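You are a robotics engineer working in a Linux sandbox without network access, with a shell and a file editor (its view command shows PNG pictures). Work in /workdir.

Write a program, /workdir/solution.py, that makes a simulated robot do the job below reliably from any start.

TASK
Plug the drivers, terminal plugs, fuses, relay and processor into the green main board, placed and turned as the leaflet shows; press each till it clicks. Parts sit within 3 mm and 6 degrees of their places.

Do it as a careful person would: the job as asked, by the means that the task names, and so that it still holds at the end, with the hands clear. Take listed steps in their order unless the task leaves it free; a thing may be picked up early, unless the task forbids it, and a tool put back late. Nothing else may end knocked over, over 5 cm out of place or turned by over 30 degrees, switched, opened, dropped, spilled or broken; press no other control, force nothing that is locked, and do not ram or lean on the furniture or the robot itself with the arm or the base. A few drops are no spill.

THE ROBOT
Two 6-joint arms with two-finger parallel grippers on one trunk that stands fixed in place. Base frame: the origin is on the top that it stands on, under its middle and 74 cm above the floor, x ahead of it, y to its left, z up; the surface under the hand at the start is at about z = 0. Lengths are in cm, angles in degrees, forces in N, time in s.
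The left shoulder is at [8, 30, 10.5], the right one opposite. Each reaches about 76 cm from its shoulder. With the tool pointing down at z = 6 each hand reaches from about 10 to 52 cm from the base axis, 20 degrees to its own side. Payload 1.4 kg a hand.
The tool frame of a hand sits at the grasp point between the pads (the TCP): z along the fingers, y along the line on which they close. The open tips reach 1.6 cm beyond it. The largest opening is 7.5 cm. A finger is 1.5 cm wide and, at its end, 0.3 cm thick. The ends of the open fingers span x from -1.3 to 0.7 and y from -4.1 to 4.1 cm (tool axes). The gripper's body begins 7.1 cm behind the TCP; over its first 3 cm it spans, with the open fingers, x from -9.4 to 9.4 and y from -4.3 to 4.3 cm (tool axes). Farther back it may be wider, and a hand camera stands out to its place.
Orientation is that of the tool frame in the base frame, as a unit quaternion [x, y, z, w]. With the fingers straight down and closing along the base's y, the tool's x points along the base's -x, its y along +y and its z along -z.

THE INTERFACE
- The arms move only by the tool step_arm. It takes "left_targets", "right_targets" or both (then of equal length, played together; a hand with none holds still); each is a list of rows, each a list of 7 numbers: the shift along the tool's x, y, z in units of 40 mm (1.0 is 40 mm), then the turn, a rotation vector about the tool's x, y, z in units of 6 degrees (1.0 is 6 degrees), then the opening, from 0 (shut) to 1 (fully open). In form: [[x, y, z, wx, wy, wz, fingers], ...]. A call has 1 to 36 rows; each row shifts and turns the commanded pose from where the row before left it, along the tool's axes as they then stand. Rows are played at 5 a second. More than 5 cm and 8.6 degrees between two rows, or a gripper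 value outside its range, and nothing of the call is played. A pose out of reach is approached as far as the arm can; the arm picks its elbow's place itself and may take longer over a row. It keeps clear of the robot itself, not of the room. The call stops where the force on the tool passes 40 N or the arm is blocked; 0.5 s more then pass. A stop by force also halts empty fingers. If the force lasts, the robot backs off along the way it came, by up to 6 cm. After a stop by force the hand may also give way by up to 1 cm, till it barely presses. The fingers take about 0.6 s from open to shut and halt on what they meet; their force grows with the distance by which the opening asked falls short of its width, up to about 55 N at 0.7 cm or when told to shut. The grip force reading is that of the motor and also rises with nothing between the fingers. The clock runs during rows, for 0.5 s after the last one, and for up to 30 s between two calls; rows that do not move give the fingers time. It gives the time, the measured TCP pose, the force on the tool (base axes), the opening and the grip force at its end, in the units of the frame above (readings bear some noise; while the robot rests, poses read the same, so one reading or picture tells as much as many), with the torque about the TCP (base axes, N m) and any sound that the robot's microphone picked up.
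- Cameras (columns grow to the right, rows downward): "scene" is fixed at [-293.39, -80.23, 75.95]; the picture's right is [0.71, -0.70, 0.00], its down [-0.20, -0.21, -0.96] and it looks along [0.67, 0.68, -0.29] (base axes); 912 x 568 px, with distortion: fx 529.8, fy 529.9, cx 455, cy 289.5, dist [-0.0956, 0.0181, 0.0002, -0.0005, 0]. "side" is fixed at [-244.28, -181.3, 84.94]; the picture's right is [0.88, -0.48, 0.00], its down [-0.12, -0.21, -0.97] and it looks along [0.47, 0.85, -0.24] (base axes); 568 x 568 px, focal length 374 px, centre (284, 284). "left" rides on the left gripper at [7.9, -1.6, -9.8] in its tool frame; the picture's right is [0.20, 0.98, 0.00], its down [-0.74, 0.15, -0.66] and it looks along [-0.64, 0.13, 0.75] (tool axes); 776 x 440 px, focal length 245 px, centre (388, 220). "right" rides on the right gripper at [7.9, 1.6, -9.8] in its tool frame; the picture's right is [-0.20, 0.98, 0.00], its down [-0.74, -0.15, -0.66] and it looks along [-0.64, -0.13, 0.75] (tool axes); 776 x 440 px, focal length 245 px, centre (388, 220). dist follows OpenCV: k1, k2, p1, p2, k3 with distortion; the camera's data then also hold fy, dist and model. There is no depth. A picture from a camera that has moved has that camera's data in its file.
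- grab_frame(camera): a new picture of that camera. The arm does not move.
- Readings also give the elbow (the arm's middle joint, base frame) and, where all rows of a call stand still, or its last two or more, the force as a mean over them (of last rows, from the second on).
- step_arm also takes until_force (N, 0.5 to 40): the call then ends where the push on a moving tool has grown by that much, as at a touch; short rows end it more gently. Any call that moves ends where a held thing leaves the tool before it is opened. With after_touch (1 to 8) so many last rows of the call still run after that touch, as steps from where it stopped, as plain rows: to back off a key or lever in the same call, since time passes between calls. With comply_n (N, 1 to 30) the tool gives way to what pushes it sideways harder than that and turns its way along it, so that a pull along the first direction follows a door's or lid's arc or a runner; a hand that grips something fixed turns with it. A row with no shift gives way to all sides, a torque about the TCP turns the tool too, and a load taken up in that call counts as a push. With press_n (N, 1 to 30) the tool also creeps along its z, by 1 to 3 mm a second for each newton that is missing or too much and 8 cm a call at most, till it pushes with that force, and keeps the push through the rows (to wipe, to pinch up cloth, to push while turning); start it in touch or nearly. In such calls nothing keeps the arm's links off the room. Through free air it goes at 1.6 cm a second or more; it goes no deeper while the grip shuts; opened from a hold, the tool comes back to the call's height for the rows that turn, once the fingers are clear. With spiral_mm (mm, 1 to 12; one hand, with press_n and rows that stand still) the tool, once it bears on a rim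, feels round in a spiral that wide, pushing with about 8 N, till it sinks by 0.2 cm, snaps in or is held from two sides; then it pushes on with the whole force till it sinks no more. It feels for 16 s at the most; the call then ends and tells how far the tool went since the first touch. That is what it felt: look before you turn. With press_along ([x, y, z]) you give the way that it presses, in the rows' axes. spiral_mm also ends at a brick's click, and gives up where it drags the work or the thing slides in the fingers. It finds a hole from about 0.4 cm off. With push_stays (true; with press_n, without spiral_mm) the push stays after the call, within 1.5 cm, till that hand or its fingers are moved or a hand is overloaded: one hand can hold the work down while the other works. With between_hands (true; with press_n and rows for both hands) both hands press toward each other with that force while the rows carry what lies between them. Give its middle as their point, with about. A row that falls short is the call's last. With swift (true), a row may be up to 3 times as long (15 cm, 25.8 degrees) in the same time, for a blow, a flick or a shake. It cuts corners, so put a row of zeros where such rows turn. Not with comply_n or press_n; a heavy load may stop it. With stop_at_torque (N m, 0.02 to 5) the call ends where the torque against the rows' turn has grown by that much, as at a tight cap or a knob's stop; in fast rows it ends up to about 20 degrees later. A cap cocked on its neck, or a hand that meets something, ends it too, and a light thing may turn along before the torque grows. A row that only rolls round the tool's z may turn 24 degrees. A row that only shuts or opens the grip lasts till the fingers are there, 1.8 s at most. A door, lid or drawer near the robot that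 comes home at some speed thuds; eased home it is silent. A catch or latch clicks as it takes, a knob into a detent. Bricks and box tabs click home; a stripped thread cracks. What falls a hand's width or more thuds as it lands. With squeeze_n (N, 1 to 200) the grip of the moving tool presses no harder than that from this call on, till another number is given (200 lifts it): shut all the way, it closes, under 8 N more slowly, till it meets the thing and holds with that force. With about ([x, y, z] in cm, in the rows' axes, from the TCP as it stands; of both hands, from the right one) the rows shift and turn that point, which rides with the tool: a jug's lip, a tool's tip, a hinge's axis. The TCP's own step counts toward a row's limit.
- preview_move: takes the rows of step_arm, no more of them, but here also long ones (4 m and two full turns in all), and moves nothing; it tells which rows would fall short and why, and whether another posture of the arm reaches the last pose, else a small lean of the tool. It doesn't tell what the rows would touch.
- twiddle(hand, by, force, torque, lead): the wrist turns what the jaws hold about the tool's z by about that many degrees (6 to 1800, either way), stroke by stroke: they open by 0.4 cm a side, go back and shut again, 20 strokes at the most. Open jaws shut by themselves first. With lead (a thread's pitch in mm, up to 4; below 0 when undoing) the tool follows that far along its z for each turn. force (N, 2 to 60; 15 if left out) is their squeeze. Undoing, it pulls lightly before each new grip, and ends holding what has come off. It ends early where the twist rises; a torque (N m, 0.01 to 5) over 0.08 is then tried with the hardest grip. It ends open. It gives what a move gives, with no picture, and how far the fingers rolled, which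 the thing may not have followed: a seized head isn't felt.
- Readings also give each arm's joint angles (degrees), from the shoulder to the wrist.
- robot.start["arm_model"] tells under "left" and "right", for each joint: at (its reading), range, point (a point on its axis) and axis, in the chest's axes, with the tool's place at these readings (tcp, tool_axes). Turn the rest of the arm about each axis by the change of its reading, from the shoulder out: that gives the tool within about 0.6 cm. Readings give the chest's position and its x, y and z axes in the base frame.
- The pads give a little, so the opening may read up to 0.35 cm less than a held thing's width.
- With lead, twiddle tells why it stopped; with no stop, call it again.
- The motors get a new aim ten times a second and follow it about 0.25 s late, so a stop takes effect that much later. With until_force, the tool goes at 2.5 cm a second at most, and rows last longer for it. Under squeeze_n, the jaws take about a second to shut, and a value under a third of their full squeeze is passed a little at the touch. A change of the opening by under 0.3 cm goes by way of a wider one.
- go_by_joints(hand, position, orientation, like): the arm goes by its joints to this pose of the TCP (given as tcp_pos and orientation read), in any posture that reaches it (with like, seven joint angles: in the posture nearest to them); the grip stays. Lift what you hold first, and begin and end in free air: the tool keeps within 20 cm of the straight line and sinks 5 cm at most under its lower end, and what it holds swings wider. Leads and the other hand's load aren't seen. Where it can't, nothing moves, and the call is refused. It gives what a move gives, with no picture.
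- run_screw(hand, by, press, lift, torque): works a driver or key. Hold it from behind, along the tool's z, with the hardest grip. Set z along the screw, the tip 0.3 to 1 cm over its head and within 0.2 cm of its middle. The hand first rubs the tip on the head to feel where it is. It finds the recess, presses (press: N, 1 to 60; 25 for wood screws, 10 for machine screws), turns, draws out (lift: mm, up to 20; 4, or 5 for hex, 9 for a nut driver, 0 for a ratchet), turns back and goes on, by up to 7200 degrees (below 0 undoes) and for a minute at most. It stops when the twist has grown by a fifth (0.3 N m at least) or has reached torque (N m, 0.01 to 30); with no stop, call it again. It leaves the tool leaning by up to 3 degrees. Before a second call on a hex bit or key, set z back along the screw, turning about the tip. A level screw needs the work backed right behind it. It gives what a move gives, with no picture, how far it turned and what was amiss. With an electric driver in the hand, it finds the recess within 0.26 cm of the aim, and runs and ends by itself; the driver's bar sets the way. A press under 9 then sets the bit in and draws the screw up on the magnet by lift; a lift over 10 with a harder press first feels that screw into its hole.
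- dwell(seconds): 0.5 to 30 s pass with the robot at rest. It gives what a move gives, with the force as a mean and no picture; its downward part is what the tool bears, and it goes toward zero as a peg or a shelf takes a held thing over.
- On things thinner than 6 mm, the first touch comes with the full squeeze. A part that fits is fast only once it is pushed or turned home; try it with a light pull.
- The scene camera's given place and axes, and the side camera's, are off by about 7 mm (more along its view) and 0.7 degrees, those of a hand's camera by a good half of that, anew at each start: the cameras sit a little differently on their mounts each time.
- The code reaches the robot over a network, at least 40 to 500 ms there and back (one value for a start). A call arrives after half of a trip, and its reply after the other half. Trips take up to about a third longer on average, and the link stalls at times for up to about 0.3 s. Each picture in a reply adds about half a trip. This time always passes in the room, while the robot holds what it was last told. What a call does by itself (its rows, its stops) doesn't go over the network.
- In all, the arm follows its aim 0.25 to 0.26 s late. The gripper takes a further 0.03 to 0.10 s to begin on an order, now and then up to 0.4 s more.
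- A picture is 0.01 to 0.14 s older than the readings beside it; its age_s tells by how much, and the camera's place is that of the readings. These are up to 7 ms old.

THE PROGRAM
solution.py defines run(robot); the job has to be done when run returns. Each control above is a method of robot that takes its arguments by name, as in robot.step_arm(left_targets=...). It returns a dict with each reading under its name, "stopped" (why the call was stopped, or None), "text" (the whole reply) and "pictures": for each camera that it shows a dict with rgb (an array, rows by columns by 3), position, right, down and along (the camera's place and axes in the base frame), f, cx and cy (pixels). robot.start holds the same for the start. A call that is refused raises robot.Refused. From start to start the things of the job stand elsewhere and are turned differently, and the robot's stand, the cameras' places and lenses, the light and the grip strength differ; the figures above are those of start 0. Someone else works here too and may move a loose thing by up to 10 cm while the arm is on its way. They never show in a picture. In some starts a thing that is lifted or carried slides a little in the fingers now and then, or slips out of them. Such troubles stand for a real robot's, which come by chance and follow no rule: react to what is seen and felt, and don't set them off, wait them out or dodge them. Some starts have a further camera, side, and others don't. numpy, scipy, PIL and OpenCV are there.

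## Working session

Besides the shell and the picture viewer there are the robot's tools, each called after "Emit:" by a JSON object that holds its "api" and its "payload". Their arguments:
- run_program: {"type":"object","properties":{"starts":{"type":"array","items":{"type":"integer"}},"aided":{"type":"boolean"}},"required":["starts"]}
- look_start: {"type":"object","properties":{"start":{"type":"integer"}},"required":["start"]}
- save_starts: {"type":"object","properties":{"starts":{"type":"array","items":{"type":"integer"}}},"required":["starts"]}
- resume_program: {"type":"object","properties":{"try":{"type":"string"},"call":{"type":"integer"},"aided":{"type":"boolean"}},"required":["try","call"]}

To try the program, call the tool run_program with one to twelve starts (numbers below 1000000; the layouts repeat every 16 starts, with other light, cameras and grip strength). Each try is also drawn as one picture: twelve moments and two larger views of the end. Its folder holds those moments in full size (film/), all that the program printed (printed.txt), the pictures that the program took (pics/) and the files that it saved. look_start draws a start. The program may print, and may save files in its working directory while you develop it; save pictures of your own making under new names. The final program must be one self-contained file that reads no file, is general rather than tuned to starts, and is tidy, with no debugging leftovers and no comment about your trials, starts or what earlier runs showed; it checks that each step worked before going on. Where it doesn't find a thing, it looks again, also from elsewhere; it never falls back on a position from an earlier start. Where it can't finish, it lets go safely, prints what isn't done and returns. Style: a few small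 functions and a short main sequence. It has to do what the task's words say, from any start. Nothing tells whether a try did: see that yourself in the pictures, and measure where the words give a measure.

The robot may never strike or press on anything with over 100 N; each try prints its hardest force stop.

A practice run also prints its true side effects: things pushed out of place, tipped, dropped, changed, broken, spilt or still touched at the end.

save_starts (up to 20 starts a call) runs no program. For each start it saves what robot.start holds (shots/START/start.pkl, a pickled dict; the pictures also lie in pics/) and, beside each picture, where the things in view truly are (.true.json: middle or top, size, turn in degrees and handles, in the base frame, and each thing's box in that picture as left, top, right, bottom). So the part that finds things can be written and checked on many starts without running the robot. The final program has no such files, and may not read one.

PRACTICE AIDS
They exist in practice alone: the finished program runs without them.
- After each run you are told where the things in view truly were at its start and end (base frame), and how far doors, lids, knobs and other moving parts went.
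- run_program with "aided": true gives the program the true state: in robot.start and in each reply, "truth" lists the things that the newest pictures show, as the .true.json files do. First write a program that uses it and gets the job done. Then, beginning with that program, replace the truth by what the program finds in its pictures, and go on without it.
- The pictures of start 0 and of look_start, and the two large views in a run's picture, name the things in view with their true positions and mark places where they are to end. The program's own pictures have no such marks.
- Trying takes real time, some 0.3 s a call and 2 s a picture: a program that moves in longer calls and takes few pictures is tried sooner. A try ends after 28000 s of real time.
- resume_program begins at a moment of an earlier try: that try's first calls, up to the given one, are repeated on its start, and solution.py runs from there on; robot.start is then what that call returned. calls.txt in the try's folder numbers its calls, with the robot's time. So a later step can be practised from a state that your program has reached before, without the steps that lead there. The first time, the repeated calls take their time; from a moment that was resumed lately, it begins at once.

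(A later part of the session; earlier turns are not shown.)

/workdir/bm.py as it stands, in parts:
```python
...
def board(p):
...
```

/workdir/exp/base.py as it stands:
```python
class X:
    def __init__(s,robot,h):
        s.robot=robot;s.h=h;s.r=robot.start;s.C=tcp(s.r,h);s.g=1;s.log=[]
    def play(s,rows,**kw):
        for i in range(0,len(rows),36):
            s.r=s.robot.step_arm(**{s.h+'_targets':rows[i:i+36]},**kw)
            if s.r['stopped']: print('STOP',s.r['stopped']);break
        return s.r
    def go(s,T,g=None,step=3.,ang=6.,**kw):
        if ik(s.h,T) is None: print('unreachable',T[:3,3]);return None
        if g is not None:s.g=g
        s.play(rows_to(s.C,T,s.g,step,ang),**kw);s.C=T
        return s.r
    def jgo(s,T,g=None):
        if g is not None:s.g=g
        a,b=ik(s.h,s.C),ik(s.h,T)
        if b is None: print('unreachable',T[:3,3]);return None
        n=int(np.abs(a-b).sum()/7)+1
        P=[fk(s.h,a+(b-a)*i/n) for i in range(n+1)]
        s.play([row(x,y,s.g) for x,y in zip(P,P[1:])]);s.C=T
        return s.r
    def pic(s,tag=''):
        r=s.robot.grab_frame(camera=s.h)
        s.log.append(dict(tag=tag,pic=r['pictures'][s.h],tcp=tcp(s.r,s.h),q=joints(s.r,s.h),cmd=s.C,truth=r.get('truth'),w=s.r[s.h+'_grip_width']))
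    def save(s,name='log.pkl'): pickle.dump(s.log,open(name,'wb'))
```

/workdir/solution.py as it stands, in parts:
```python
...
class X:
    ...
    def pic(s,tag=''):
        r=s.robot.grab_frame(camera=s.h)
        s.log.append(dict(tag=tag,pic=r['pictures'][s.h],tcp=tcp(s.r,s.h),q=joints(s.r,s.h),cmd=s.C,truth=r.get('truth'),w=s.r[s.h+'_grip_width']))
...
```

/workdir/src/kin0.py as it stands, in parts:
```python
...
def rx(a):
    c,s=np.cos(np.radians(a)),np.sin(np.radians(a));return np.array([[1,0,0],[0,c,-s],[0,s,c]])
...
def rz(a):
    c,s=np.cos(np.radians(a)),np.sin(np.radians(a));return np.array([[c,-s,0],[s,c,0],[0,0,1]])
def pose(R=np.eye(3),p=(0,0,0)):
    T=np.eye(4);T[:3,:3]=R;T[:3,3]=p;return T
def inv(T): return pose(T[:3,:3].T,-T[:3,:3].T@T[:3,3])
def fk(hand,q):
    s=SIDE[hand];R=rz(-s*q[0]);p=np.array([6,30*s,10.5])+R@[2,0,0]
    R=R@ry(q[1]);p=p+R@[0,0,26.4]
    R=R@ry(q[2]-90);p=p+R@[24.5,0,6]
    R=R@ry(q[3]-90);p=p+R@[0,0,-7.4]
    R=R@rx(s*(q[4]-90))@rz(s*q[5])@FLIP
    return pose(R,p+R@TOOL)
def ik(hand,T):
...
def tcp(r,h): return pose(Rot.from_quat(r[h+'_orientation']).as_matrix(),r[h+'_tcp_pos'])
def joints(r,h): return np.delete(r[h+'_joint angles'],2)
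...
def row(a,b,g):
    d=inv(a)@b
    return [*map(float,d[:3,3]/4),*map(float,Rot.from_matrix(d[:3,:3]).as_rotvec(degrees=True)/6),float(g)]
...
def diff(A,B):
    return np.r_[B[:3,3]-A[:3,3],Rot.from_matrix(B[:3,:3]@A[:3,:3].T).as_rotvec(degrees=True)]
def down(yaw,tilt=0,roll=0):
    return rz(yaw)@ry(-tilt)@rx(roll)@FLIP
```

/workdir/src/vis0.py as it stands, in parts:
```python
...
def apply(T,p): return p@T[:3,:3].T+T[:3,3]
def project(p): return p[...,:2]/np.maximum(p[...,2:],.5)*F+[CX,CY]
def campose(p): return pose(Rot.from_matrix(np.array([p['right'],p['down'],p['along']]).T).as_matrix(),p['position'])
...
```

View /workdir/pics/a.png

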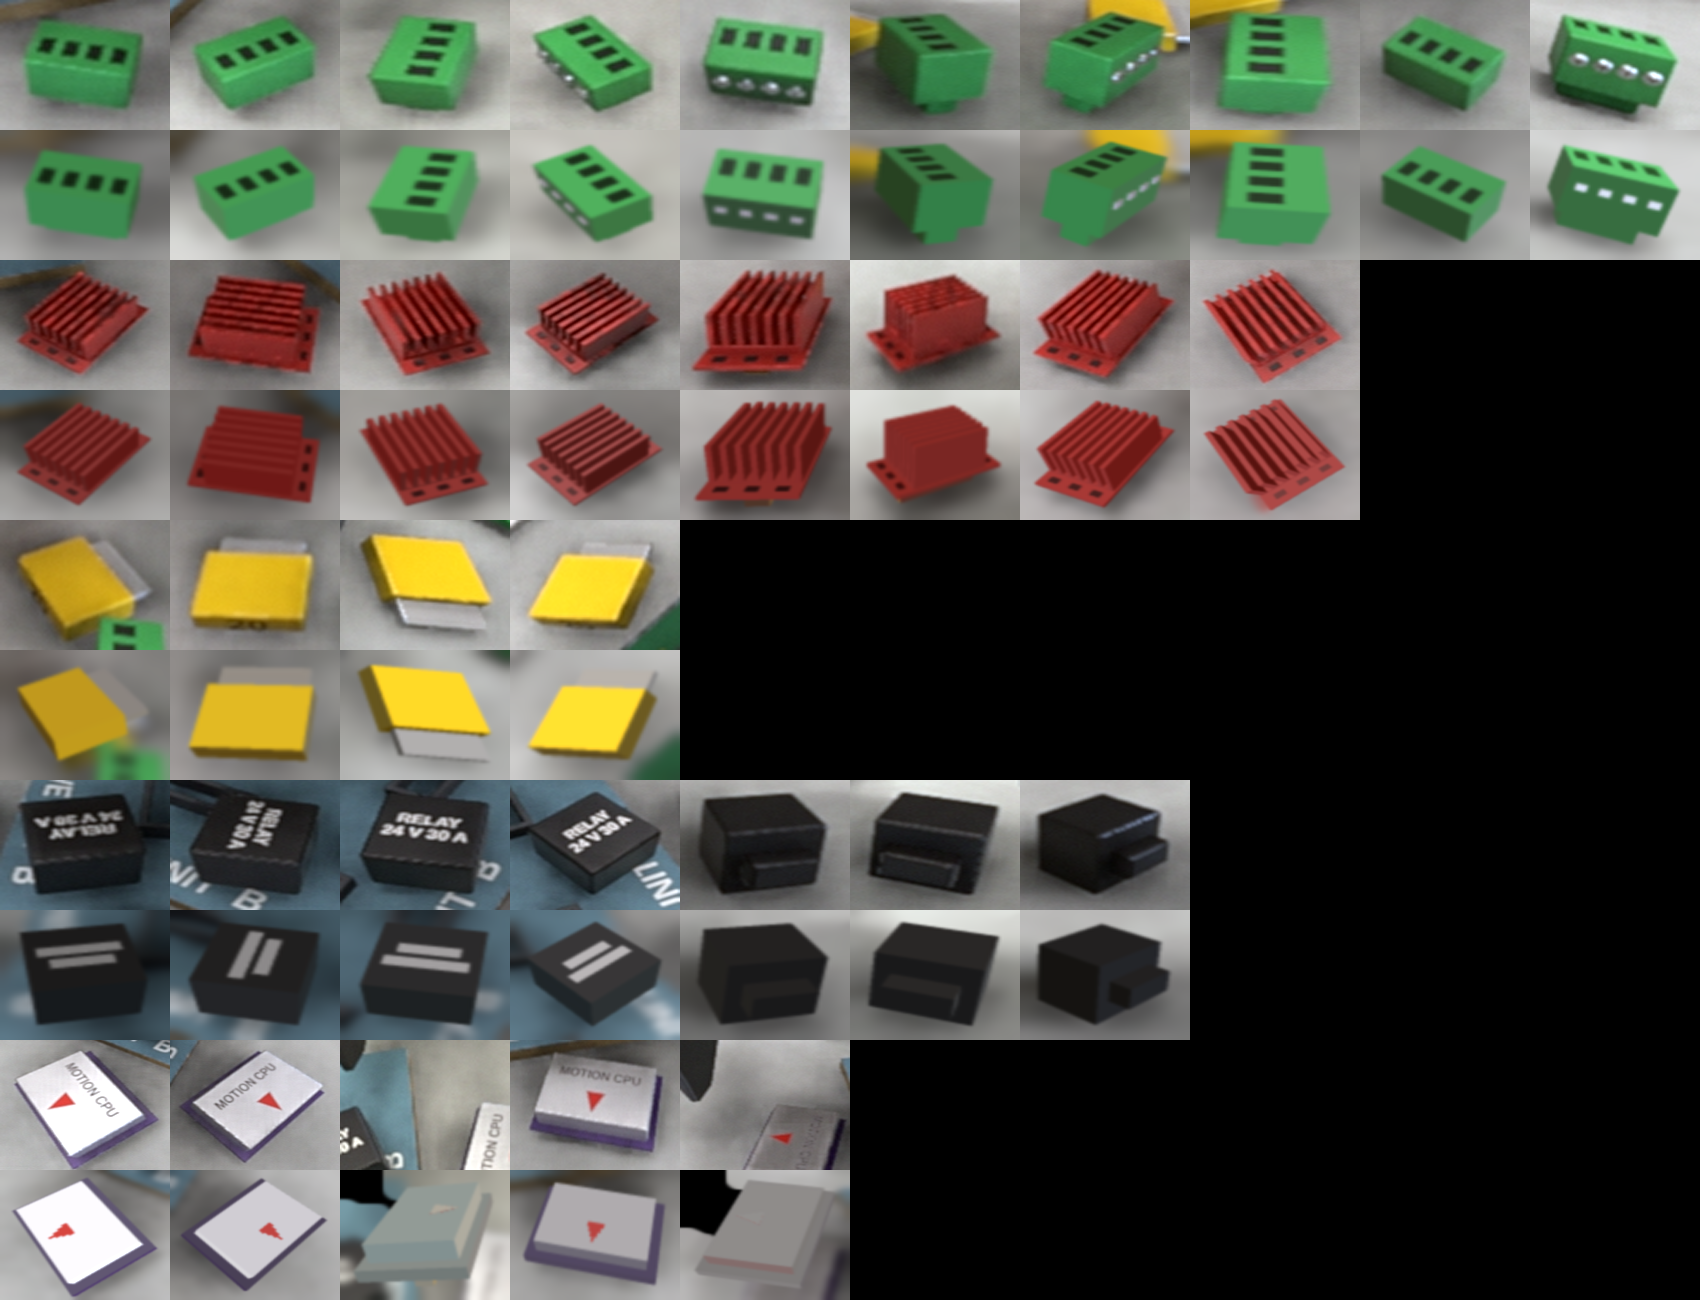

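```bash
cd /workdir
cat > exp/p4.py <<'E'
def run(robot):
    x=X(robot,'left');out=[]
    def to(q,n=1,rest=0):
        a=ik('left',x.C);P=[fk('left',a+(q-a)*i/n) for i in range(n+1)];P+=[P[-1]]*rest
        x.play([row(u,v,1) for u,v in zip(P,P[1:])]);x.C=P[-1]
        out.append((q,ik('left',tcp(x.r,'left')),joints(x.r,'left')));print(q-q0,out[-1][1]-q0,x.r['left_ft_force'])
    for T in(pose(down(30),[40,30,8]),):
        x.jgo(T);q0=ik('left',T)
        for d in [-2,-1,-.8,-.6,-.4,-.2,0,.2,.4,.5,.6,.7,.8,1.5,2,2,1.6,1.2,1,.8,.6,.4,.2,0,-1,-2]: to(q0+d)
        print('slow')
        for d in [2,-2,2,-2]: to(q0+d,6)
        print('dither')
        for k in range(3):
            to(q0+(-1)**k*2)
            P=[x.C]+[fk('left',q0+a) for a in(1.5,-1.3,1.1,-.9,.7,-.5,.3,0)]
            x.play([row(u,v,1) for u,v in zip(P,P[1:])]);x.C=P[-1];to(q0)
    print('touch')
    x.jgo(pose(down(0,0),[30,12,8]),0);x.jgo(pose(down(0,0),[30,12,5]),0)
    def show(r): print(r['text'].split('right_tcp')[0].replace('\n',' | '),r['text'].split('chest axes')[1][50:],r['stopped'],[k for k in r if 'left' not in k and 'right' not in k])
    show(x.play([[0,0,.1,0,0,0,0]]*15,until_force=12))
    show(x.play([[0,0,0,0,0,0,0]]*3))
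    for i in range(4): show(x.play([[0,0,.1,0,0,0,0]]))
    show(x.play([[0,0,-.5,0,0,0,0]]))
    show(x.play([[0,0,0,0,0,0,0]]*8,press_n=15))
    show(x.play([[0,0,-.5,0,0,0,0]]))
    r=robot.go_by_joints(hand='left',position=[30,12,8],orientation=[0,1,0,0]);show(r)
E
sed -i 's/\[30,12,/[24,42,/g' exp/p4.py; cat src/kin0.py exp/base.py exp/p4.py > solution.py; cat > t.py <<'E'
exec(open('src/kin0.py').read())
L=pickle.load(open('runs/005_start15/log.pkl','rb'))[:40]
C=np.array([ik('left',l['cmd']) for l in L]);Q=np.array([l['q'] for l in L]);S=np.sign(np.diff(C,axis=0));E=(C-Q)[1:]
for j in range(6): print(j,'+',E[S[:,j]>0,j].mean().round(2),E[S[:,j]>0,j].std().round(2),'-',E[S[:,j]<0,j].mean().round(2),E[S[:,j]<0,j].std().round(2))
E
python3 t.py
```

```text
0 + 0.16 0.25 - -0.17 0.25
1 + 0.11 0.17 - -0.28 0.3
2 + 0.22 0.23 - -0.2 0.23
3 + 0.33 0.2 - -0.09 0.24
4 + 0.26 0.09 - -0.19 0.2
5 + 0.33 0.24 - -0.23 0.27
```

Emit:
{"api": "run_program", "payload": {"starts": [0]}}

```text
start 0: the program crashed; ended at 34 s after 32 calls; force stops 0; side effects: none; picture: runs/006_start0/film.png
truly, at the start (base frame, cm): green main board middle [39.7, 21.1, 1.4], turned 133.0 degrees; motor driver middle [43.5, 45.5, 1.2], turned -7.0 degrees; motor driver middle [54.9, 29.8, 1.2], turned -103.0 degrees; motor driver middle [45.9, 34.3, 1.2], turned -149.0 degrees; motor driver middle [75.9, 38.9, 1.2], turned -29.0 degrees; motor driver middle [73.5, 32.0, 1.2], turned 137.0 degrees; motor driver middle [71.1, 40.8, 1.1], turned 171.0 degrees; terminal plug middle [16.5, -5.5, 1.3], turned 104.0 degrees; terminal plug middle [60.2, 14.3, 0.7], turned -49.0 degrees; plug-in fuse middle [55.5, 11.6, 0.4], turned 167.0 degrees; plug-in fuse middle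 [66.2, 35.2, 1.8], turned -55.0 degrees; power relay middle [15.8, 10.0, 2.6], turned 153.0 degrees; processor module middle [12.0, 14.4, 1.0], turned -156.0 degrees; drive unit parts board middle [59.2, 39.1, 1.0], turned -135.0 degrees; drive unit parts board middle [23.1, 3.0, 1.0], turned -135.0 degrees; drive unit leaflet middle [62.1, -2.1, 13.3], turned -133.0 degrees
truly, at the end (base frame, cm): green main board middle [39.7, 21.1, 1.4], turned 133.0 degrees; motor driver middle [43.5, 45.5, 1.2], turned -7.0 degrees; motor driver middle [54.9, 29.8, 1.2], turned -103.0 degrees; motor driver middle [45.9, 34.3, 1.2], turned -149.0 degrees; motor driver middle [75.9, 38.9, 1.2], turned -29.0 degrees; motor driver middle [73.5, 32.0, 1.2], turned 137.0 degrees; motor driver middle [71.1, 40.8, 1.1], turned 171.0 degrees; terminal plug middle [16.5, -5.5, 1.3], turned 104.0 degrees; terminal plug middle [60.2, 14.3, 0.7], turned -49.0 degrees; plug-in fuse middle [55.5, 11.6, 0.4], turned 167.0 degrees; plug-in fuse middle [66.2, 35.2, 1.8], turned -55.0 degrees; power relay middle [15.8, 10.0, 2.6], turned 153.0 degrees; processor module middle [12.0, 14.4, 1.0], turned -156.0 degrees; drive unit parts board middle [59.2, 39.1, 1.0], turned -135.0 degrees; drive unit parts board middle [23.1, 3.0, 1.0], turned -135.0 degrees; drive unit leaflet middle [62.1, -2.1, 13.3], turned -133.0 degrees
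5 0.5 0.5 0.5 0.5 0.5] [ 0.19  0.06  0.97  0.21  0.33 -0.01] [1.9, 0.8, 0.2]
[0.6 0.6 0.6 0.6 0.6 0.6] [0.35 0.25 0.82 0.55 0.47 0.38] [-7.9, -0.4, -2.3]
[0.7 0.7 0.7 0.7 0.7 0.7] [0.38 0.23 0.94 0.57 0.45 0.41] [0.2, 0.3, 0.9]
[0.8 0.8 0.8 0.8 0.8 0.8] [0.41 0.38 0.9  0.82 0.49 0.44] [-5.8, -0.2, -0.6]
[1.5 1.5 1.5 1.5 1.5 1.5] [1.25 1.43 0.9  1.7  1.2  1.09] [7.4, 0.0, 1.5]
[2. 2. 2. 2. 2. 2.] [1.86 1.71 1.84 1.85 1.89 1.78] [1.6, 0.5, 1.4]
[2. 2. 2. 2. 2. 2.] [1.81 1.76 1.8  1.93 1.76 1.61] [1.0, 0.1, 0.7]
[1.6 1.6 1.6 1.6 1.6 1.6] [1.66 1.79 1.62 1.71 1.73 1.67] [0.2, 0.0, -0.4]
[1.2 1.2 1.2 1.2 1.2 1.2] [1.45 1.81 0.9  1.74 1.44 1.44] [-0.6, -0.5, -1.3]
[1. 1. 1. 1. 1. 1.] [1.21 1.58 0.9  1.47 1.33 1.19] [-0.2, -1.1, -1.8]
[0.8 0.8 0.8 0.8 0.8 0.8] [0.75 1.37 0.87 1.22 0.76 0.82] [0.0, -1.3, -3.9]
[0.6 0.6 0.6 0.6 0.6 0.6] [0.78 1.2  0.35 0.99 0.85 0.84] [-0.8, -0.5, -0.1]
[0.4 0.4 0.4 0.4 0.4 0.4] [0.54 1.06 0.01 0.91 0.51 0.68] [-0.4, -1.1, -1.2]
[0.2 0.2 0.2 0.2 0.2 0.2] [ 0.23  1.04 -0.29  0.74  0.39  0.5 ] [-1.7, -0.4, -1.1]
[0. 0. 0. 0. 0. 0.] [ 0.03  0.8  -0.39  0.55  0.15  0.3 ] [-0.5, 0.3, -0.6]
[-1. -1. -1. -1. -1. -1.] [-0.77 -0.44 -1.11 -0.67 -0.62 -0.38] [-3.8, -0.2, -1.1]
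[-2. -2. -2. -2. -2. -2.] [-1.75 -1.66 -1.78 -1.87 -1.74 -1.62] [-1.8, -1.2, -2.0]
slow
[2. 2. 2. 2. 2. 2.] [1.91 1.83 1.67 2.12 1.84 1.72] [-3.0, 1.9, -0.8]
[-2. -2. -2. -2. -2. -2.] [-2.   -1.72 -1.62 -1.76 -1.91 -1.73] [-6.5, -0.2, -1.9]
[2. 2. 2. 2. 2. 2.] [1.83 1.7  1.44 2.21 1.67 1.73] [0.4, 0.4, 1.8]
[-2. -2. -2. -2. -2. -2.] [-1.84 -1.5  -1.91 -1.74 -1.55 -1.73] [5.3, 0.4, 0.2]
dither
Traceback (most recent call last):
  File "solution.py", line 95, in run
    to(q0+(-1)**k*2)
    ~~^^^^^^^^^^^^^^
  File "solution.py", line 86, in to
    x.play([row(u,v,1) for u,v in zip(P,P[1:])]);x.C=P[-1]
    ~~~~~~^^^^^^^^^^^^^^^^^^^^^^^^^^^^^^^^^^^^^^
  File "solution.py", line 62, in play
    s.r=s.robot.step_arm(**{s.h+'_targets':rows[i:i+36]},**kw)
        ~~~~~~~~~~~~~~~~^^^^^^^^^^^^^^^^^^^^^^^^^^^^^^^^^^^^^^
Refused: row 1 steps farther than a row can; nothing moved
```

```bash
cd /workdir; python3 - <<'E'
s=open('exp/p4.py').read()
a=s.index("        for d in [-2,-1");b=s.index("    print('touch')")
s=s[:a]+'''        for seq in [(1.3,-1.1,.9,-.75,.6,-.45,.3,0),(.8,-.7,.6,-.5,.4,-.3,.2,0),(.6,-.6,.6,-.6,.6,-.6,.5,-.4,0),(.4,-.4,.4,-.4,.4,-.4,0)]:
            print('dither',seq)
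            for k in range(3):
                x.jgo(fk('left',q0+(-1)**k*2*np.array([1,1,-1,1,1,1])));x.jgo(T);a=diff(T,tcp(x.r,'left'))
                P=[x.C]+[fk('left',q0+a*np.array([1,1,-1,1,1,1])) for a in seq]
                x.play([row(u,v,1) for u,v in zip(P,P[1:])]);x.C=P[-1];print(a,diff(T,tcp(x.r,'left')),joints(x.r,'left')-q0)
'''+s[b:]
open('exp/p4.py','w').write(s)
E
cat src/kin0.py exp/base.py exp/p4.py > solution.py
```

```text
(no output)
```

Emit:
{"api": "run_program", "payload": {"starts": [0], "aided": true}}

```text
start 0: the program ran to its end; ended at 76 s after 49 calls; force stops 0; side effects: none; picture: runs/007_start0/film.png
truly, at the start (base frame, cm): green main board middle [39.7, 21.1, 1.4], turned 133.0 degrees; motor driver middle [43.5, 45.5, 1.2], turned -7.0 degrees; motor driver middle [54.9, 29.8, 1.2], turned -103.0 degrees; motor driver middle [45.9, 34.3, 1.2], turned -149.0 degrees; motor driver middle [75.9, 38.9, 1.2], turned -29.0 degrees; motor driver middle [73.5, 32.0, 1.2], turned 137.0 degrees; motor driver middle [71.1, 40.8, 1.1], turned 171.0 degrees; terminal plug middle [16.5, -5.5, 1.3], turned 104.0 degrees; terminal plug middle [60.2, 14.3, 0.7], turned -49.0 degrees; plug-in fuse middle [55.5, 11.6, 0.4], turned 167.0 degrees; plug-in fuse middle [66.2, 35.2, 1.8], turned -55.0 degrees; power relay middle [15.8, 10.0, 2.6], turned 153.0 degrees; processor module middle [12.0, 14.4, 1.0], turned -156.0 degrees; drive unit parts board middle [59.2, 39.1, 1.0], turned -135.0 degrees; drive unit parts board middle [23.1, 3.0, 1.0], turned -135.0 degrees; drive unit leaflet middle [62.1, -2.1, 13.3], turned -133.0 degrees
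truly, at the end (base frame, cm): green main board middle [39.7, 21.1, 1.4], turned 133.0 degrees; motor driver middle [43.5, 45.5, 1.2], turned -7.0 degrees; motor driver middle [54.9, 29.8, 1.2], turned -103.0 degrees; motor driver middle [45.9, 34.3, 1.2], turned -149.0 degrees; motor driver middle [75.9, 38.9, 1.2], turned -29.0 degrees; motor driver middle [73.5, 32.0, 1.2], turned 137.0 degrees; motor driver middle [71.1, 40.8, 1.1], turned 171.0 degrees; terminal plug middle [16.5, -5.5, 1.3], turned 104.0 degrees; terminal plug middle [60.2, 14.3, 0.7], turned -49.0 degrees; plug-in fuse middle [55.5, 11.6, 0.4], turned 167.0 degrees; plug-in fuse middle [66.2, 35.2, 1.8], turned -55.0 degrees; power relay middle [15.8, 10.0, 2.6], turned 153.0 degrees; processor module middle [12.0, 14.4, 1.0], turned -156.0 degrees; drive unit parts board middle [23.1, 3.0, 1.0], turned -135.0 degrees; drive unit parts board middle [59.2, 39.1, 1.0], turned -135.0 degrees; drive unit leaflet middle [62.1, -2.1, 13.3], turned -133.0 degrees
truly, parts that move: brown mailer left inner wall turns from 90 (shut) to 0 (open) degrees: 0 at the start, 0 to 0 on the way, 0 at the end
p_pos: [23.95, 42.01, 1.63] | left_orientation: [0.0, 1.0, 0.0, -0.002] | left_ft_force: [1.3, -0.8, 12.6] | left_ft_torque: [-0.06, 0.01, -0.02] | left_grip_width: 0.01 | left_finger_force: 42.0 | left_joint angles: [-28.2, 2.0, 0.0, 128.3, 50.0, 90.1, -28.2] | left_elbow: [8.47, 31.3, 36.75] |  1, -0.0002, 1.0]] None ['stopped', 'text', 't', 'chest position', 'chest axes', 'truth', 'pictures']
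t: 70.4 | left_tcp_pos: [23.94, 42.02, 1.62] | left_orientation: [0.0, 1.0, 0.001, -0.002] | left_ft_force: [1.1, -0.9, 15.7] | left_ft_torque: [0.0, -0.02, -0.04] | left_grip_width: 0.01 | left_finger_force: 42.0 | left_joint angles: [-28.2, 1.8, 0.0, 128.4, 49.9, 90.1, -28.2] | left_elbow: [8.53, 31.25, 36.78] |  1, -0.0002, 1.0]] None ['stopped', 'text', 't', 'chest position', 'chest axes', 'truth', 'pictures']
t: 71.3 | left_tcp_pos: [23.54, 41.94, 1.83] | left_orientation: [-0.001, 1.0, -0.003, -0.009] | left_ft_force: [-0.2, -1.3, -2.9] | left_ft_torque: [0.01, -0.02, 0.05] | left_grip_width: 0.01 | left_finger_force: 41.9 | left_joint angles: [-28.5, 1.7, 0.0, 128.2, 51.2, 90.1, -28.4] | left_elbow: [8.35, 31.38, 36.84] |  0]] None ['stopped', 'text', 't', 'chest position', 'chest axes', 'truth', 'pictures']
t: 73.6 | left_tcp_pos: [23.98, 42.17, 1.65] | left_orientation: [-0.001, 1.0, 0.002, 0.0] | left_ft_force: [1.7, -0.9, 14.9] | left_mean force: [1.02, -0.47, 12.34] | left_ft_torque: [-0.06, -0.04, 0.02] | left_grip_width: 0.01 | left_finger_force: 41.9 | left_joint angles: [-28.5, 1.9, 0.0, 128.3, 49.7, 90.1, -28.4] | left_elbow: [8.61, 31.57, 37.14] |  1, -0.0002, 1.0]] None ['stopped', 'text', 't', 'chest position', 'chest axes', 'truth', 'pictures']
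t: 74.5 | left_tcp_pos: [23.64, 42.01, 1.79] | left_orientation: [-0.001, 1.0, -0.003, -0.007] | left_ft_force: [-3.4, -2.6, -2.0] | left_ft_torque: [0.03, -0.03, 0.05] | left_grip_width: 0.01 | left_finger_force: 42.2 | left_joint angles: [-28.5, 1.8, 0.0, 128.2, 50.9, 90.1, -28.4] | left_elbow: [8.42, 30.98, 36.92] |  0]] None ['stopped', 'text', 't', 'chest position', 'chest axes', 'truth', 'pictures']
t: 75.5 | left_tcp_pos: [23.89, 42.0, 7.79] | left_orientation: [-0.001, 1.0, 0.0, -0.003] | left_ft_force: [-1.1, -1.5, -2.5] | left_ft_torque: [0.02, -0.06, 0.01] | left_grip_width: 0.01 | left_finger_force: 42.3 | left_joint angles: [-28.2, -2.7, 0.0, 118.1, 64.9, 90.1, -28.1] | left_elbow: [6.89, 30.37, 36.79] |  0]] None ['stopped', 'text', 't', 'chest position', 'chest axes', 'truth', 'pictures']
```

```bash
cd /workdir; sed 's/left_//g; s/ | grip_width.*elbow[^|]*//' runs/007_start0/printed.txt | cut -c1-420
```

```text
dither (1.3, -1.1, 0.9, -0.75, 0.6, -0.45, 0.3, 0)
[-0.05 -0.02 -0.19  0.07  0.61 -0.09] [-0.01  0.02  0.11 -0.06  0.22  0.13] [-0.07  0.09 -0.42  0.43 -0.1   0.03]
[-0.01  0.04  0.11 -0.13 -0.39  0.02] [-0.09 -0.05  0.01  0.    0.    0.02] [ 0.03 -0.21  0.18 -0.07  0.    0.03]
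[-0.05 -0.06 -0.1   0.18  0.64  0.38] [ 0.03 -0.03 -0.08  0.05  0.25  0.02] [ 0.03  0.29 -0.22  0.13  0.    0.03]
dither (0.8, -0.7, 0.6, -0.5, 0.4, -0.3, 0.2, 0)
[ 0.01 -0.15 -0.08  0.19  0.17  0.02] [-0.02 -0.01 -0.1  -0.09  0.33  0.27] [-0.07  0.29 -0.12  0.13 -0.1   0.13]
[ 0.14  0.04  0.13 -0.11 -0.03  0.02] [ 0.12  0.05 -0.05  0.    0.    0.02] [-0.07  0.29 -0.32  0.03  0.   -0.07]
[ 0.08 -0.05 -0.12  0.13  0.39  0.02] [ 0.05  0.   -0.07 -0.06  0.22 -0.09] [ 0.03  0.29 -0.12  0.03  0.   -0.07]
dither (0.6, -0.6, 0.6, -0.6, 0.6, -0.6, 0.5, -0.4, 0)
[ 0.06  0.01 -0.32  0.38  0.81  0.02] [ 0.08  0.03 -0.01 -0.28  0.16 -0.09] [-0.07  0.49 -0.62  0.33 -0.2  -0.17]
[ 0.07  0.1   0.14 -0.19 -0.17 -0.09] [ 0.08  0.   -0.01 -0.14  0.08  0.02] [-0.07  0.29 -0.32  0.13 -0.1  -0.07]
[ 0.02 -0.14 -0.19  0.18  0.64  0.02] [ 0.06 -0.07  0.03 -0.23  0.41  0.02] [ 0.03  0.49 -0.72  0.53 -0.1   0.03]
dither (0.4, -0.4, 0.4, -0.4, 0.4, -0.4, 0)
[ 0.05 -0.06 -0.16 -0.04  0.58  0.02] [ 0.02  0.07 -0.02 -0.06  0.22 -0.09] [-0.07  0.29 -0.32  0.23  0.   -0.17]
[ 0.02  0.11  0.09 -0.08 -0.14 -0.09] [ 0.07  0.07  0.02 -0.03  0.11  0.13] [-0.07  0.29 -0.42  0.23  0.   -0.07]
[-0.01  0.13 -0.21  0.24  0.42  0.02] [-0.01  0.1  -0.03  0.08  0.14 -0.09] [-0.17  0.19 -0.22  0.13  0.   -0.17]
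touch
STOP stopped in row 13 (left hand): the force on the tool changed by as much as was asked; the commanded pose now lies on the row's line, as far along as the tool got
t: 65.5 | tcp_pos: [23.79, 41.99, 1.76] | orientation: [-0.002, 1.0, -0.002, -0.003] | ft_force: [0.5, -0.7, 0.8] | ft_torque: [-0.01, 0.09, 0.05]|  0]]
stopped in row 13 (left hand): the force on the tool changed by as much as was asked; the commanded pose now lies on the row's line, as far along as the tool got stopped in row 13 (left hand): the force on the tool changed by as much as was asked; the commanded pose now lies on the row's line, as far along as the tool got ['stopped', 'text', 't', 'chest position', 'chest axes', 'truth', 'pictures']
t: 66.8 | tcp_pos: [23.82, 41.95, 1.75] | orientation: [0.0, 1.0, -0.002, -0.004] | ft_force: [-1.4, -0.5, 0.9] | mean force: [-2.08, -0.84, 0.17] | ft_torque: [-0.05, 0.01, -0.03]|  0]] None ['stopped', 'text', 't', 'chest position', 'chest axes', 'truth', 'pictures']
t: 67.7 | tcp_pos: [23.92, 42.04, 1.67] | orientation: [-0.001, 1.0, -0.001, -0.002] | ft_force: [-0.1, -0.4, 4.3] | ft_torque: [0.09, -0.05, -0.02]|  001, 1.0]] None ['stopped', 'text', 't', 'chest position', 'chest axes', 'truth', 'pictures']
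t: 68.6 | tcp_pos: [23.92, 42.05, 1.65] | orientation: [-0.001, 1.0, -0.001, -0.002] | ft_force: [1.6, 0.3, 9.0] | ft_torque: [-0.02, 0.03, -0.01]|  1, -0.0001, 1.0]] None ['stopped', 'text', 't', 'chest position', 'chest axes', 'truth', 'pictures']
t: 69.5 | tcp_pos: [23.95, 42.01, 1.63] | orientation: [0.0, 1.0, 0.0, -0.002] | ft_force: [1.3, -0.8, 12.6] | ft_torque: [-0.06, 0.01, -0.02]|  1, -0.0002, 1.0]] None ['stopped', 'text', 't', 'chest position', 'chest axes', 'truth', 'pictures']
t: 70.4 | tcp_pos: [23.94, 42.02, 1.62] | orientation: [0.0, 1.0, 0.001, -0.002] | ft_force: [1.1, -0.9, 15.7] | ft_torque: [0.0, -0.02, -0.04]|  1, -0.0002, 1.0]] None ['stopped', 'text', 't', 'chest position', 'chest axes', 'truth', 'pictures']
t: 71.3 | tcp_pos: [23.54, 41.94, 1.83] | orientation: [-0.001, 1.0, -0.003, -0.009] | ft_force: [-0.2, -1.3, -2.9] | ft_torque: [0.01, -0.02, 0.05]|  0]] None ['stopped', 'text', 't', 'chest position', 'chest axes', 'truth', 'pictures']
t: 73.6 | tcp_pos: [23.98, 42.17, 1.65] | orientation: [-0.001, 1.0, 0.002, 0.0] | ft_force: [1.7, -0.9, 14.9] | mean force: [1.02, -0.47, 12.34] | ft_torque: [-0.06, -0.04, 0.02]|  1, -0.0002, 1.0]] None ['stopped', 'text', 't', 'chest position', 'chest axes', 'truth', 'pictures']
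t: 74.5 | tcp_pos: [23.64, 42.01, 1.79] | orientation: [-0.001, 1.0, -0.003, -0.007] | ft_force: [-3.4, -2.6, -2.0] | ft_torque: [0.03, -0.03, 0.05]|  0]] None ['stopped', 'text', 't', 'chest position', 'chest axes', 'truth', 'pictures']
t: 75.5 | tcp_pos: [23.89, 42.0, 7.79] | orientation: [-0.001, 1.0, 0.0, -0.003] | ft_force: [-1.1, -1.5, -2.5] | ft_torque: [0.02, -0.06, 0.01]|  0]] None ['stopped', 'text', 't', 'chest position', 'chest axes', 'truth', 'pictures']
```

```bash
cd /workdir
cat > src/s1_geom.py <<'E'
"""Plugs the sixteen parts of the axis drive unit into its main board.

The hand cameras find every thing by comparing pictures with box models. The main board also serves to
calibrate the arm. Each part is gripped, laid down anew if it lies badly, lined up over its socket by sight,
pressed home and checked. Lengths are in cm, angles in degrees, poses are 4 x 4 matrices in the base frame.
"""
from dataclasses import dataclass, field
from functools import cache
from itertools import product

import cv2
import numpy as np
from scipy.optimize import least_squares
from scipy.spatial.transform import Rotation


class Setback(Exception):
    """A step did not work out; the part has to be looked at afresh."""


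# ---------------------------------------------------------------- poses

def shift(x=0., y=0., z=0.):
    offset = np.stack(np.broadcast_arrays(x, y, z), -1)
    pose = np.tile(np.eye(4), offset.shape[:-1] + (1, 1))
    pose[..., :3, 3] = offset
    return pose


def spin(axis, angle):
    i, j = {'x': (1, 2), 'y': (2, 0), 'z': (0, 1)}[axis]
    cos, sin = np.cos(np.radians(angle)), np.sin(np.radians(angle))
    pose = shift(0 * cos)
    pose[..., i, i], pose[..., i, j], pose[..., j, i], pose[..., j, j] = cos, -sin, sin, cos
    return pose


def from_vector(vector):
    """The pose of a shift and a rotation vector."""
    pose = shift(*vector[:3])
    pose[:3, :3] = Rotation.from_rotvec(vector[3:], degrees=True).as_matrix()
    return pose


def inverse(pose):
    return np.linalg.inv(pose)


def carry(pose, points):
    return np.asarray(points) @ np.swapaxes(pose[..., :3, :3], -1, -2) + pose[..., None, :3, 3]


def gap(a, b):
    """Shift and rotation vector, along the outer axes, that lead from pose a to pose b."""
    return np.r_[b[:3, 3] - a[:3, 3], Rotation.from_matrix(b[:3, :3] @ a[:3, :3].T).as_rotvec(degrees=True)]


def nudge(pose, vector):
    """The opposite of gap."""
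    return shift(*pose[:3, 3]) @ from_vector(vector) @ shift(*-pose[:3, 3]) @ pose


def angle_between(a, b):
    return np.degrees(np.arccos(np.clip(((a[..., :3, :3] * b[..., :3, :3]).sum((-1, -2)) - 1) / 2, -1, 1)))


def distance(a, b):
    return np.linalg.norm(a[..., :3, 3] - b[..., :3, 3], axis=-1)


def heading(vector):
    return np.degrees(np.arctan2(vector[..., 1], vector[..., 0]))


def combinations(*ranges):
    return [grid.ravel() for grid in np.meshgrid(*ranges, indexing='ij')]


DOWN = spin('y', 180)
E
cat > src/s3_arm.py <<'E'


# ---------------------------------------------------------------- the arm

JOINT_LOW = np.array([-140, -80, 22, -86, 5, -116])
JOINT_HIGH = np.array([140, 112, 165, 86, 175, 116])
UPPER_ARM, FOREARM, WRIST = 26.4, np.array([24.5, 6.]), 7.4
FLANGE = DOWN @ shift(4.4, 0, 16.62)
FULL_OPENING = 7.5
# Cross sections of a finger from its tip back: z, least x, greatest x, thickness.
FINGER = np.array([(1.6, -.55, .55, .25), (.5, -1.4, .6, .6), (-.7, -2.3, .65, .95), (-2, -3.4, .7, 1.6),
                   (-3.3, -4.6, .8, 2.4), (-5.1, -6.8, .85, 3.9), (-6.3, -9.5, .9, 4.6)])
# What the readings miss: joint offsets, joint sag per cm of lever, the camera's mount, the arm's foot.
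ERROR_SPREAD = np.r_[[2.] * 6, 1e-4, .01, .02, .05, .05, 1e-4, [.45] * 3, [.35] * 3, [.3] * 3, .7, .7, .05]


def finger_points(width):
    """Corners of both fingers in the tool frame, by finger and cross section."""
    return np.array([[[(x, side * (width / 2 + y), z) for x in (x0, x1) for y in (0, thick)]
                      for z, x0, x1, thick in FINGER] for side in (-1, 1)])


class Arm:
    """One arm: its kinematics as read and as calibrated, and its moves."""

    def __init__(self, robot, name):
        self.robot, self.name, self.reply = robot, name, robot.start
        self.side = 1 if name == 'left' else -1
        self.foot = np.array([6., 30. * self.side, 10.5])
        self.aim, self.opening = self.reading(), FULL_OPENING
        self.given_mount = inverse(self.aim) @ camera_pose(robot.start['pictures'][name])
        self.errors = np.zeros(len(ERROR_SPREAD))

    def reading(self):
        pose = shift(*self.reply[self.name + '_tcp_pos'])
        pose[:3, :3] = Rotation.from_quat(self.reply[self.name + '_orientation']).as_matrix()
        return pose

    def width(self):
        return self.reply[self.name + '_grip_width']

    def joints(self):
        return self.solve(self.reading())

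    def mount(self):
        return self.given_mount @ from_vector(self.errors[12:18])

    def links(self, q):
        """The frames of the six links as read; the last is the tool."""
        a, b, c, d, e, f = np.moveaxis(q, -1, 0)
        frames = [shift(*self.foot) @ spin('z', -self.side * a)]
        for step in (shift(2) @ spin('y', b), shift(z=UPPER_ARM) @ spin('y', c - 90),
                     shift(FOREARM[0], 0, FOREARM[1]) @ spin('y', d - 90),
                     shift(z=-WRIST) @ spin('x', self.side * (e - 90)), spin('z', self.side * f) @ FLANGE):
            frames.append(frames[-1] @ step)
        return frames

    def solve(self, pose):
        """The joint angles at which the tool reads this pose; beyond reach the elbow comes out straight."""
        wrist = shift(*-self.foot) @ pose @ inverse(FLANGE)
        turn = heading(wrist[..., :3, 3])
        m = spin('z', -turn) @ wrist
        pitch, lean = np.arctan2(m[..., 0, 2], m[..., 2, 2]), np.arcsin(np.clip(-m[..., 1, 2], -1, 1))
        x, z = m[..., 0, 3] - 2 + WRIST * np.sin(pitch), m[..., 2, 3] + WRIST * np.cos(pitch)
        fore = np.hypot(*FOREARM)
        bend = np.arccos(np.clip((x * x + z * z - UPPER_ARM ** 2 - fore ** 2) / (2 * UPPER_ARM * fore), -1, 1))
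        shoulder = np.degrees(np.arctan2(x, z) - np.arctan2(fore * np.sin(bend), UPPER_ARM + fore * np.cos(bend)))
        elbow = np.degrees(bend) + heading(FOREARM)
        return np.stack([-self.side * turn, shoulder, elbow, np.degrees(pitch) - shoulder - elbow + 180,
                         90 + self.side * np.degrees(lean), self.side * heading(m[..., 1, 1::-1])], -1)

    def deflection(self, q):
        """By how much the joints truly stand off their readings."""
        frames = self.links(q)
        hand = carry(frames[5], [(-4.4, 0, -9)])[..., 0, :]
        levers = [np.cross(hand - frame[..., :3, 3], frame[..., :3, axis])[..., 2]
                  for frame, axis in zip(frames, (2, 1, 1, 1, 0, 2))]
        return self.errors[:6] + self.errors[6:12] * np.stack(levers, -1)

    def tool(self, q=None):
        """Where the tool truly is at these joint readings, or now."""
        q = self.joints() if q is None else q
        return self.stance() @ self.links(q + self.deflection(q))[5]

    def stance(self):
        return shift(*self.foot) @ from_vector(self.errors[18:]) @ shift(*-self.foot)

    def posture(self, pose):
        """The joint readings at which the tool truly has this pose."""
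        q = self.solve(inverse(self.stance()) @ pose)
        return q - self.deflection(q)

    def leeway(self, pose):
        """Degrees left to the nearest joint stop at this pose; below 0 it is out of reach."""
        q = self.posture(pose)
        return np.minimum(q - JOINT_LOW, JOINT_HIGH - q).min(-1)

    def outline(self, q, width):
        """Points on the fingertips, and points on the rest of the hand and on the wrist."""
        fingers = finger_points(width)
        fingers = np.concatenate([fingers, (fingers[:, :, :2] + fingers[:, :, 2:]) / 2], 2)
        camera = carry(self.mount(), list(product((-1.5, 1.5), (-1.5, 1.5), (-2.2, 0))))
        housing = [*product((-9.6, -4.4, 1), (-4.5, 0, 4.5), (-6.3, -9.2)),
                   *product((-7, -1.8), (-2.6, 2.6), (-13, -17, -21))]
        tool, wrist = self.tool(q), self.links(q)[3]
        hand = carry(tool, np.vstack([fingers[:, 3:].reshape(-1, 3), camera, housing]))
        motor = carry(wrist, list(product((-3, 4, 10), (-3, 3), (-10, 0))))
        return carry(tool, fingers[:, :3].reshape(-1, 3)), np.concatenate([hand, motor], -2)

    def play(self, poses, **options):
        """Commands a row for each pose (as read); tells whether all of them were played."""
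        for first in range(0, len(poses), 36):
            rows = []
            for pose in poses[first:first + 36]:
                step = gap(np.eye(4), inverse(self.aim) @ pose) / [4, 4, 4, 6, 6, 6]
                rows.append([*step.tolist(), float(self.opening / FULL_OPENING)])
                self.aim = pose
            self.reply = self.robot.step_arm(**{self.name + '_targets': rows}, **options)
            if self.reply['stopped']:
                self.aim = self.reading()
                return False
        return True

    def spaced(self, postures, stride):
        """Poses (as read) along straight joint moves through the postures, a row apart."""
        corners = [self.solve(self.aim), *postures]
        line = np.vstack([np.linspace(a, b, 60) for a, b in zip(corners, corners[1:])])
        poses = self.links(line)[5]
        rows = np.maximum(distance(poses[1:], poses[:-1]) / stride, angle_between(poses[1:], poses[:-1]) / 8)
        rows = np.r_[0, np.cumsum(np.maximum(rows, np.abs(np.diff(line, axis=0)).max(1) / 14))]
        marks = np.linspace(0, rows[-1], int(rows[-1]) + 2)[1:]
        return list(self.links(np.stack([np.interp(marks, rows, joint) for joint in line.T], 1))[5])

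    def follow(self, postures, stride=4.):
        if not self.play(self.spaced(postures, stride)):
            raise Setback(self.reply['stopped'])

    def slide(self, pose, stride=1.5):
        """A short straight move to a true pose."""
        start = self.tool(self.solve(self.aim))
        self.follow([self.posture(nudge(start, gap(start, pose) * share)) for share in (1 / 3, 2 / 3, 1)], stride)

    def settle(self, pose, within):
        """Brings the tool exactly to a true pose nearby; a fading quiver frees the joints from their friction."""
        target = pose
        for _ in range(3):
            quiver = np.outer([0, .5, -.45, .4, -.35, .25, 0], [1, 1, -1, 1, 1, 1])
            if not self.play(self.links(self.posture(target) + quiver)[5]):
                raise Setback(self.reply['stopped'])
            if distance(self.tool(), pose) < within:
                return
            target = nudge(target, .8 * np.clip(gap(self.tool(), pose), -.8, .8))

    def grip(self, opening, **options):
        self.opening = min(opening, FULL_OPENING)
        self.play([self.aim], **options)
E
cat > build.py <<'E'
#!/usr/bin/env python3
"""build.py [final | exp/file.py]: dev builds append the recording harness"""
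import sys,glob
a=sys.argv[1:]
s=''.join(open(f).read() for f in sorted(glob.glob('/workdir/src/s[0-9]_*.py')))
if a!=['final']: s+='\n'+''.join(open(f).read() for f in a)+open('/workdir/src/dev.py').read()
open('/workdir/solution.py','w').write(s);compile(s,'solution.py','exec');print(len(s.splitlines()),'lines')
E
chmod +x build.py; cat > src/dev.py <<'E'

import pickle, time, traceback, builtins
np.set_printoptions(precision=2,suppress=True,linewidth=200)
TRUTH={};REC=[];LOG=[]
def log(*a):
    LOG.append(f'[{len(REC)}] '+' '.join(str(np.round(x,2)) if isinstance(x,(float,np.floating)) else str(x) for x in a))
    if ECHO: builtins.print(LOG[-1])
ECHO=False
class Recorder:
    def __init__(s,robot):
        s.robot=robot;s.start=robot.start;s.Refused=robot.Refused
    def __getattr__(s,name):
        def call(**kw):
            try: r=getattr(s.robot,name)(**kw)
            except s.Refused as e:
                REC.append((name,kw,{'refused':str(e)}));log('REFUSED',name,e);raise
            c={k:v for k,v in r.items() if k!='pictures'}
            c['pictures']={k:{a:b for a,b in p.items() if a!='rgb'} for k,p in r['pictures'].items()}
            REC.append((name,kw,c))
            if r.get('truth'): TRUTH['now']=r['truth']
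            extra=[l for l in r['text'].splitlines() if not l.startswith(('t:','left_','right_','chest','taken','left joints','right joints'))]
            if extra: log('SAYS',' | '.join(extra))
            return r
        return call
_run=run
def run(robot):
    t=time.time()
    try: _run(Recorder(robot))
    except Exception: log(traceback.format_exc());print(LOG[-1][-600:])
    finally:
        st={k:v for k,v in robot.start.items() if k!='pictures'};st['pictures']={k:{a:b for a,b in p.items() if a!='rgb'} for k,p in robot.start['pictures'].items()}
        pickle.dump((st,REC),open('rec.pkl','wb'));open('log.txt','w').write('\n'.join(LOG)+'\n')
        print('real %.0f s, cpu %.0f s'%(time.time()-t,time.process_time()))
E
cat > t.py <<'E'
exec(open('src/kin0.py').read());exec(open('src/vis0.py').read())
L=pickle.load(open('runs/004_start0/log.pkl','rb'));L5=pickle.load(open('runs/005_start15/log.pkl','rb'))
import json
def rect(pic,T,w,h,s=16):
    T=inv(campose(pic))@T
    x,y=np.meshgrid(np.arange(-w*s,w*s)/s,-np.arange(-h*s,h*s)/s)
    P=apply(T,np.stack([x,y,0*x],-1));uv=np.float32(project(P));uv[P[...,2]<1]=-5
    im=cv2.remap(pic['rgb'][...,::-1].copy(),uv,None,cv2.INTER_CUBIC)
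    for i in range(-w,w+1,2):
        for j in range(-h,h+1,2): cv2.circle(im,((i+w)*s,(j+h)*s),2 if i==0 or j==0 else 1,(0,255,255),-1)
    return im
def ld(f): p=json.load(open(f+'.json'));p['rgb']=cv2.imread(f+'.png')[...,::-1];return p
TL=pose(rz(-133),[62.1,-2.1,0])@pose(rx(63),[0,-9.4,0.2])@pose(p=[0,14.85,0])
a=np.hstack([rect(ld('runs/003_start0/pics/'+n),TL,24,18) for n in('004_left','016_left')])
TB=pose(rz(-135),[23.1,3,1]);TA=pose(rz(-135),[59.2,39.1,1])
b=np.hstack([rect(L[i]['pic'],T,10,14,19) for i,T in((33,TB),(39,TB),(25,TA),(19,TA))])
cv2.imwrite('pics/a.png',np.vstack([a,cv2.copyMakeBorder(b,0,0,0,a.shape[1]-b.shape[1],0)]))
E
python3 t.py
```

```text
(no output)
```

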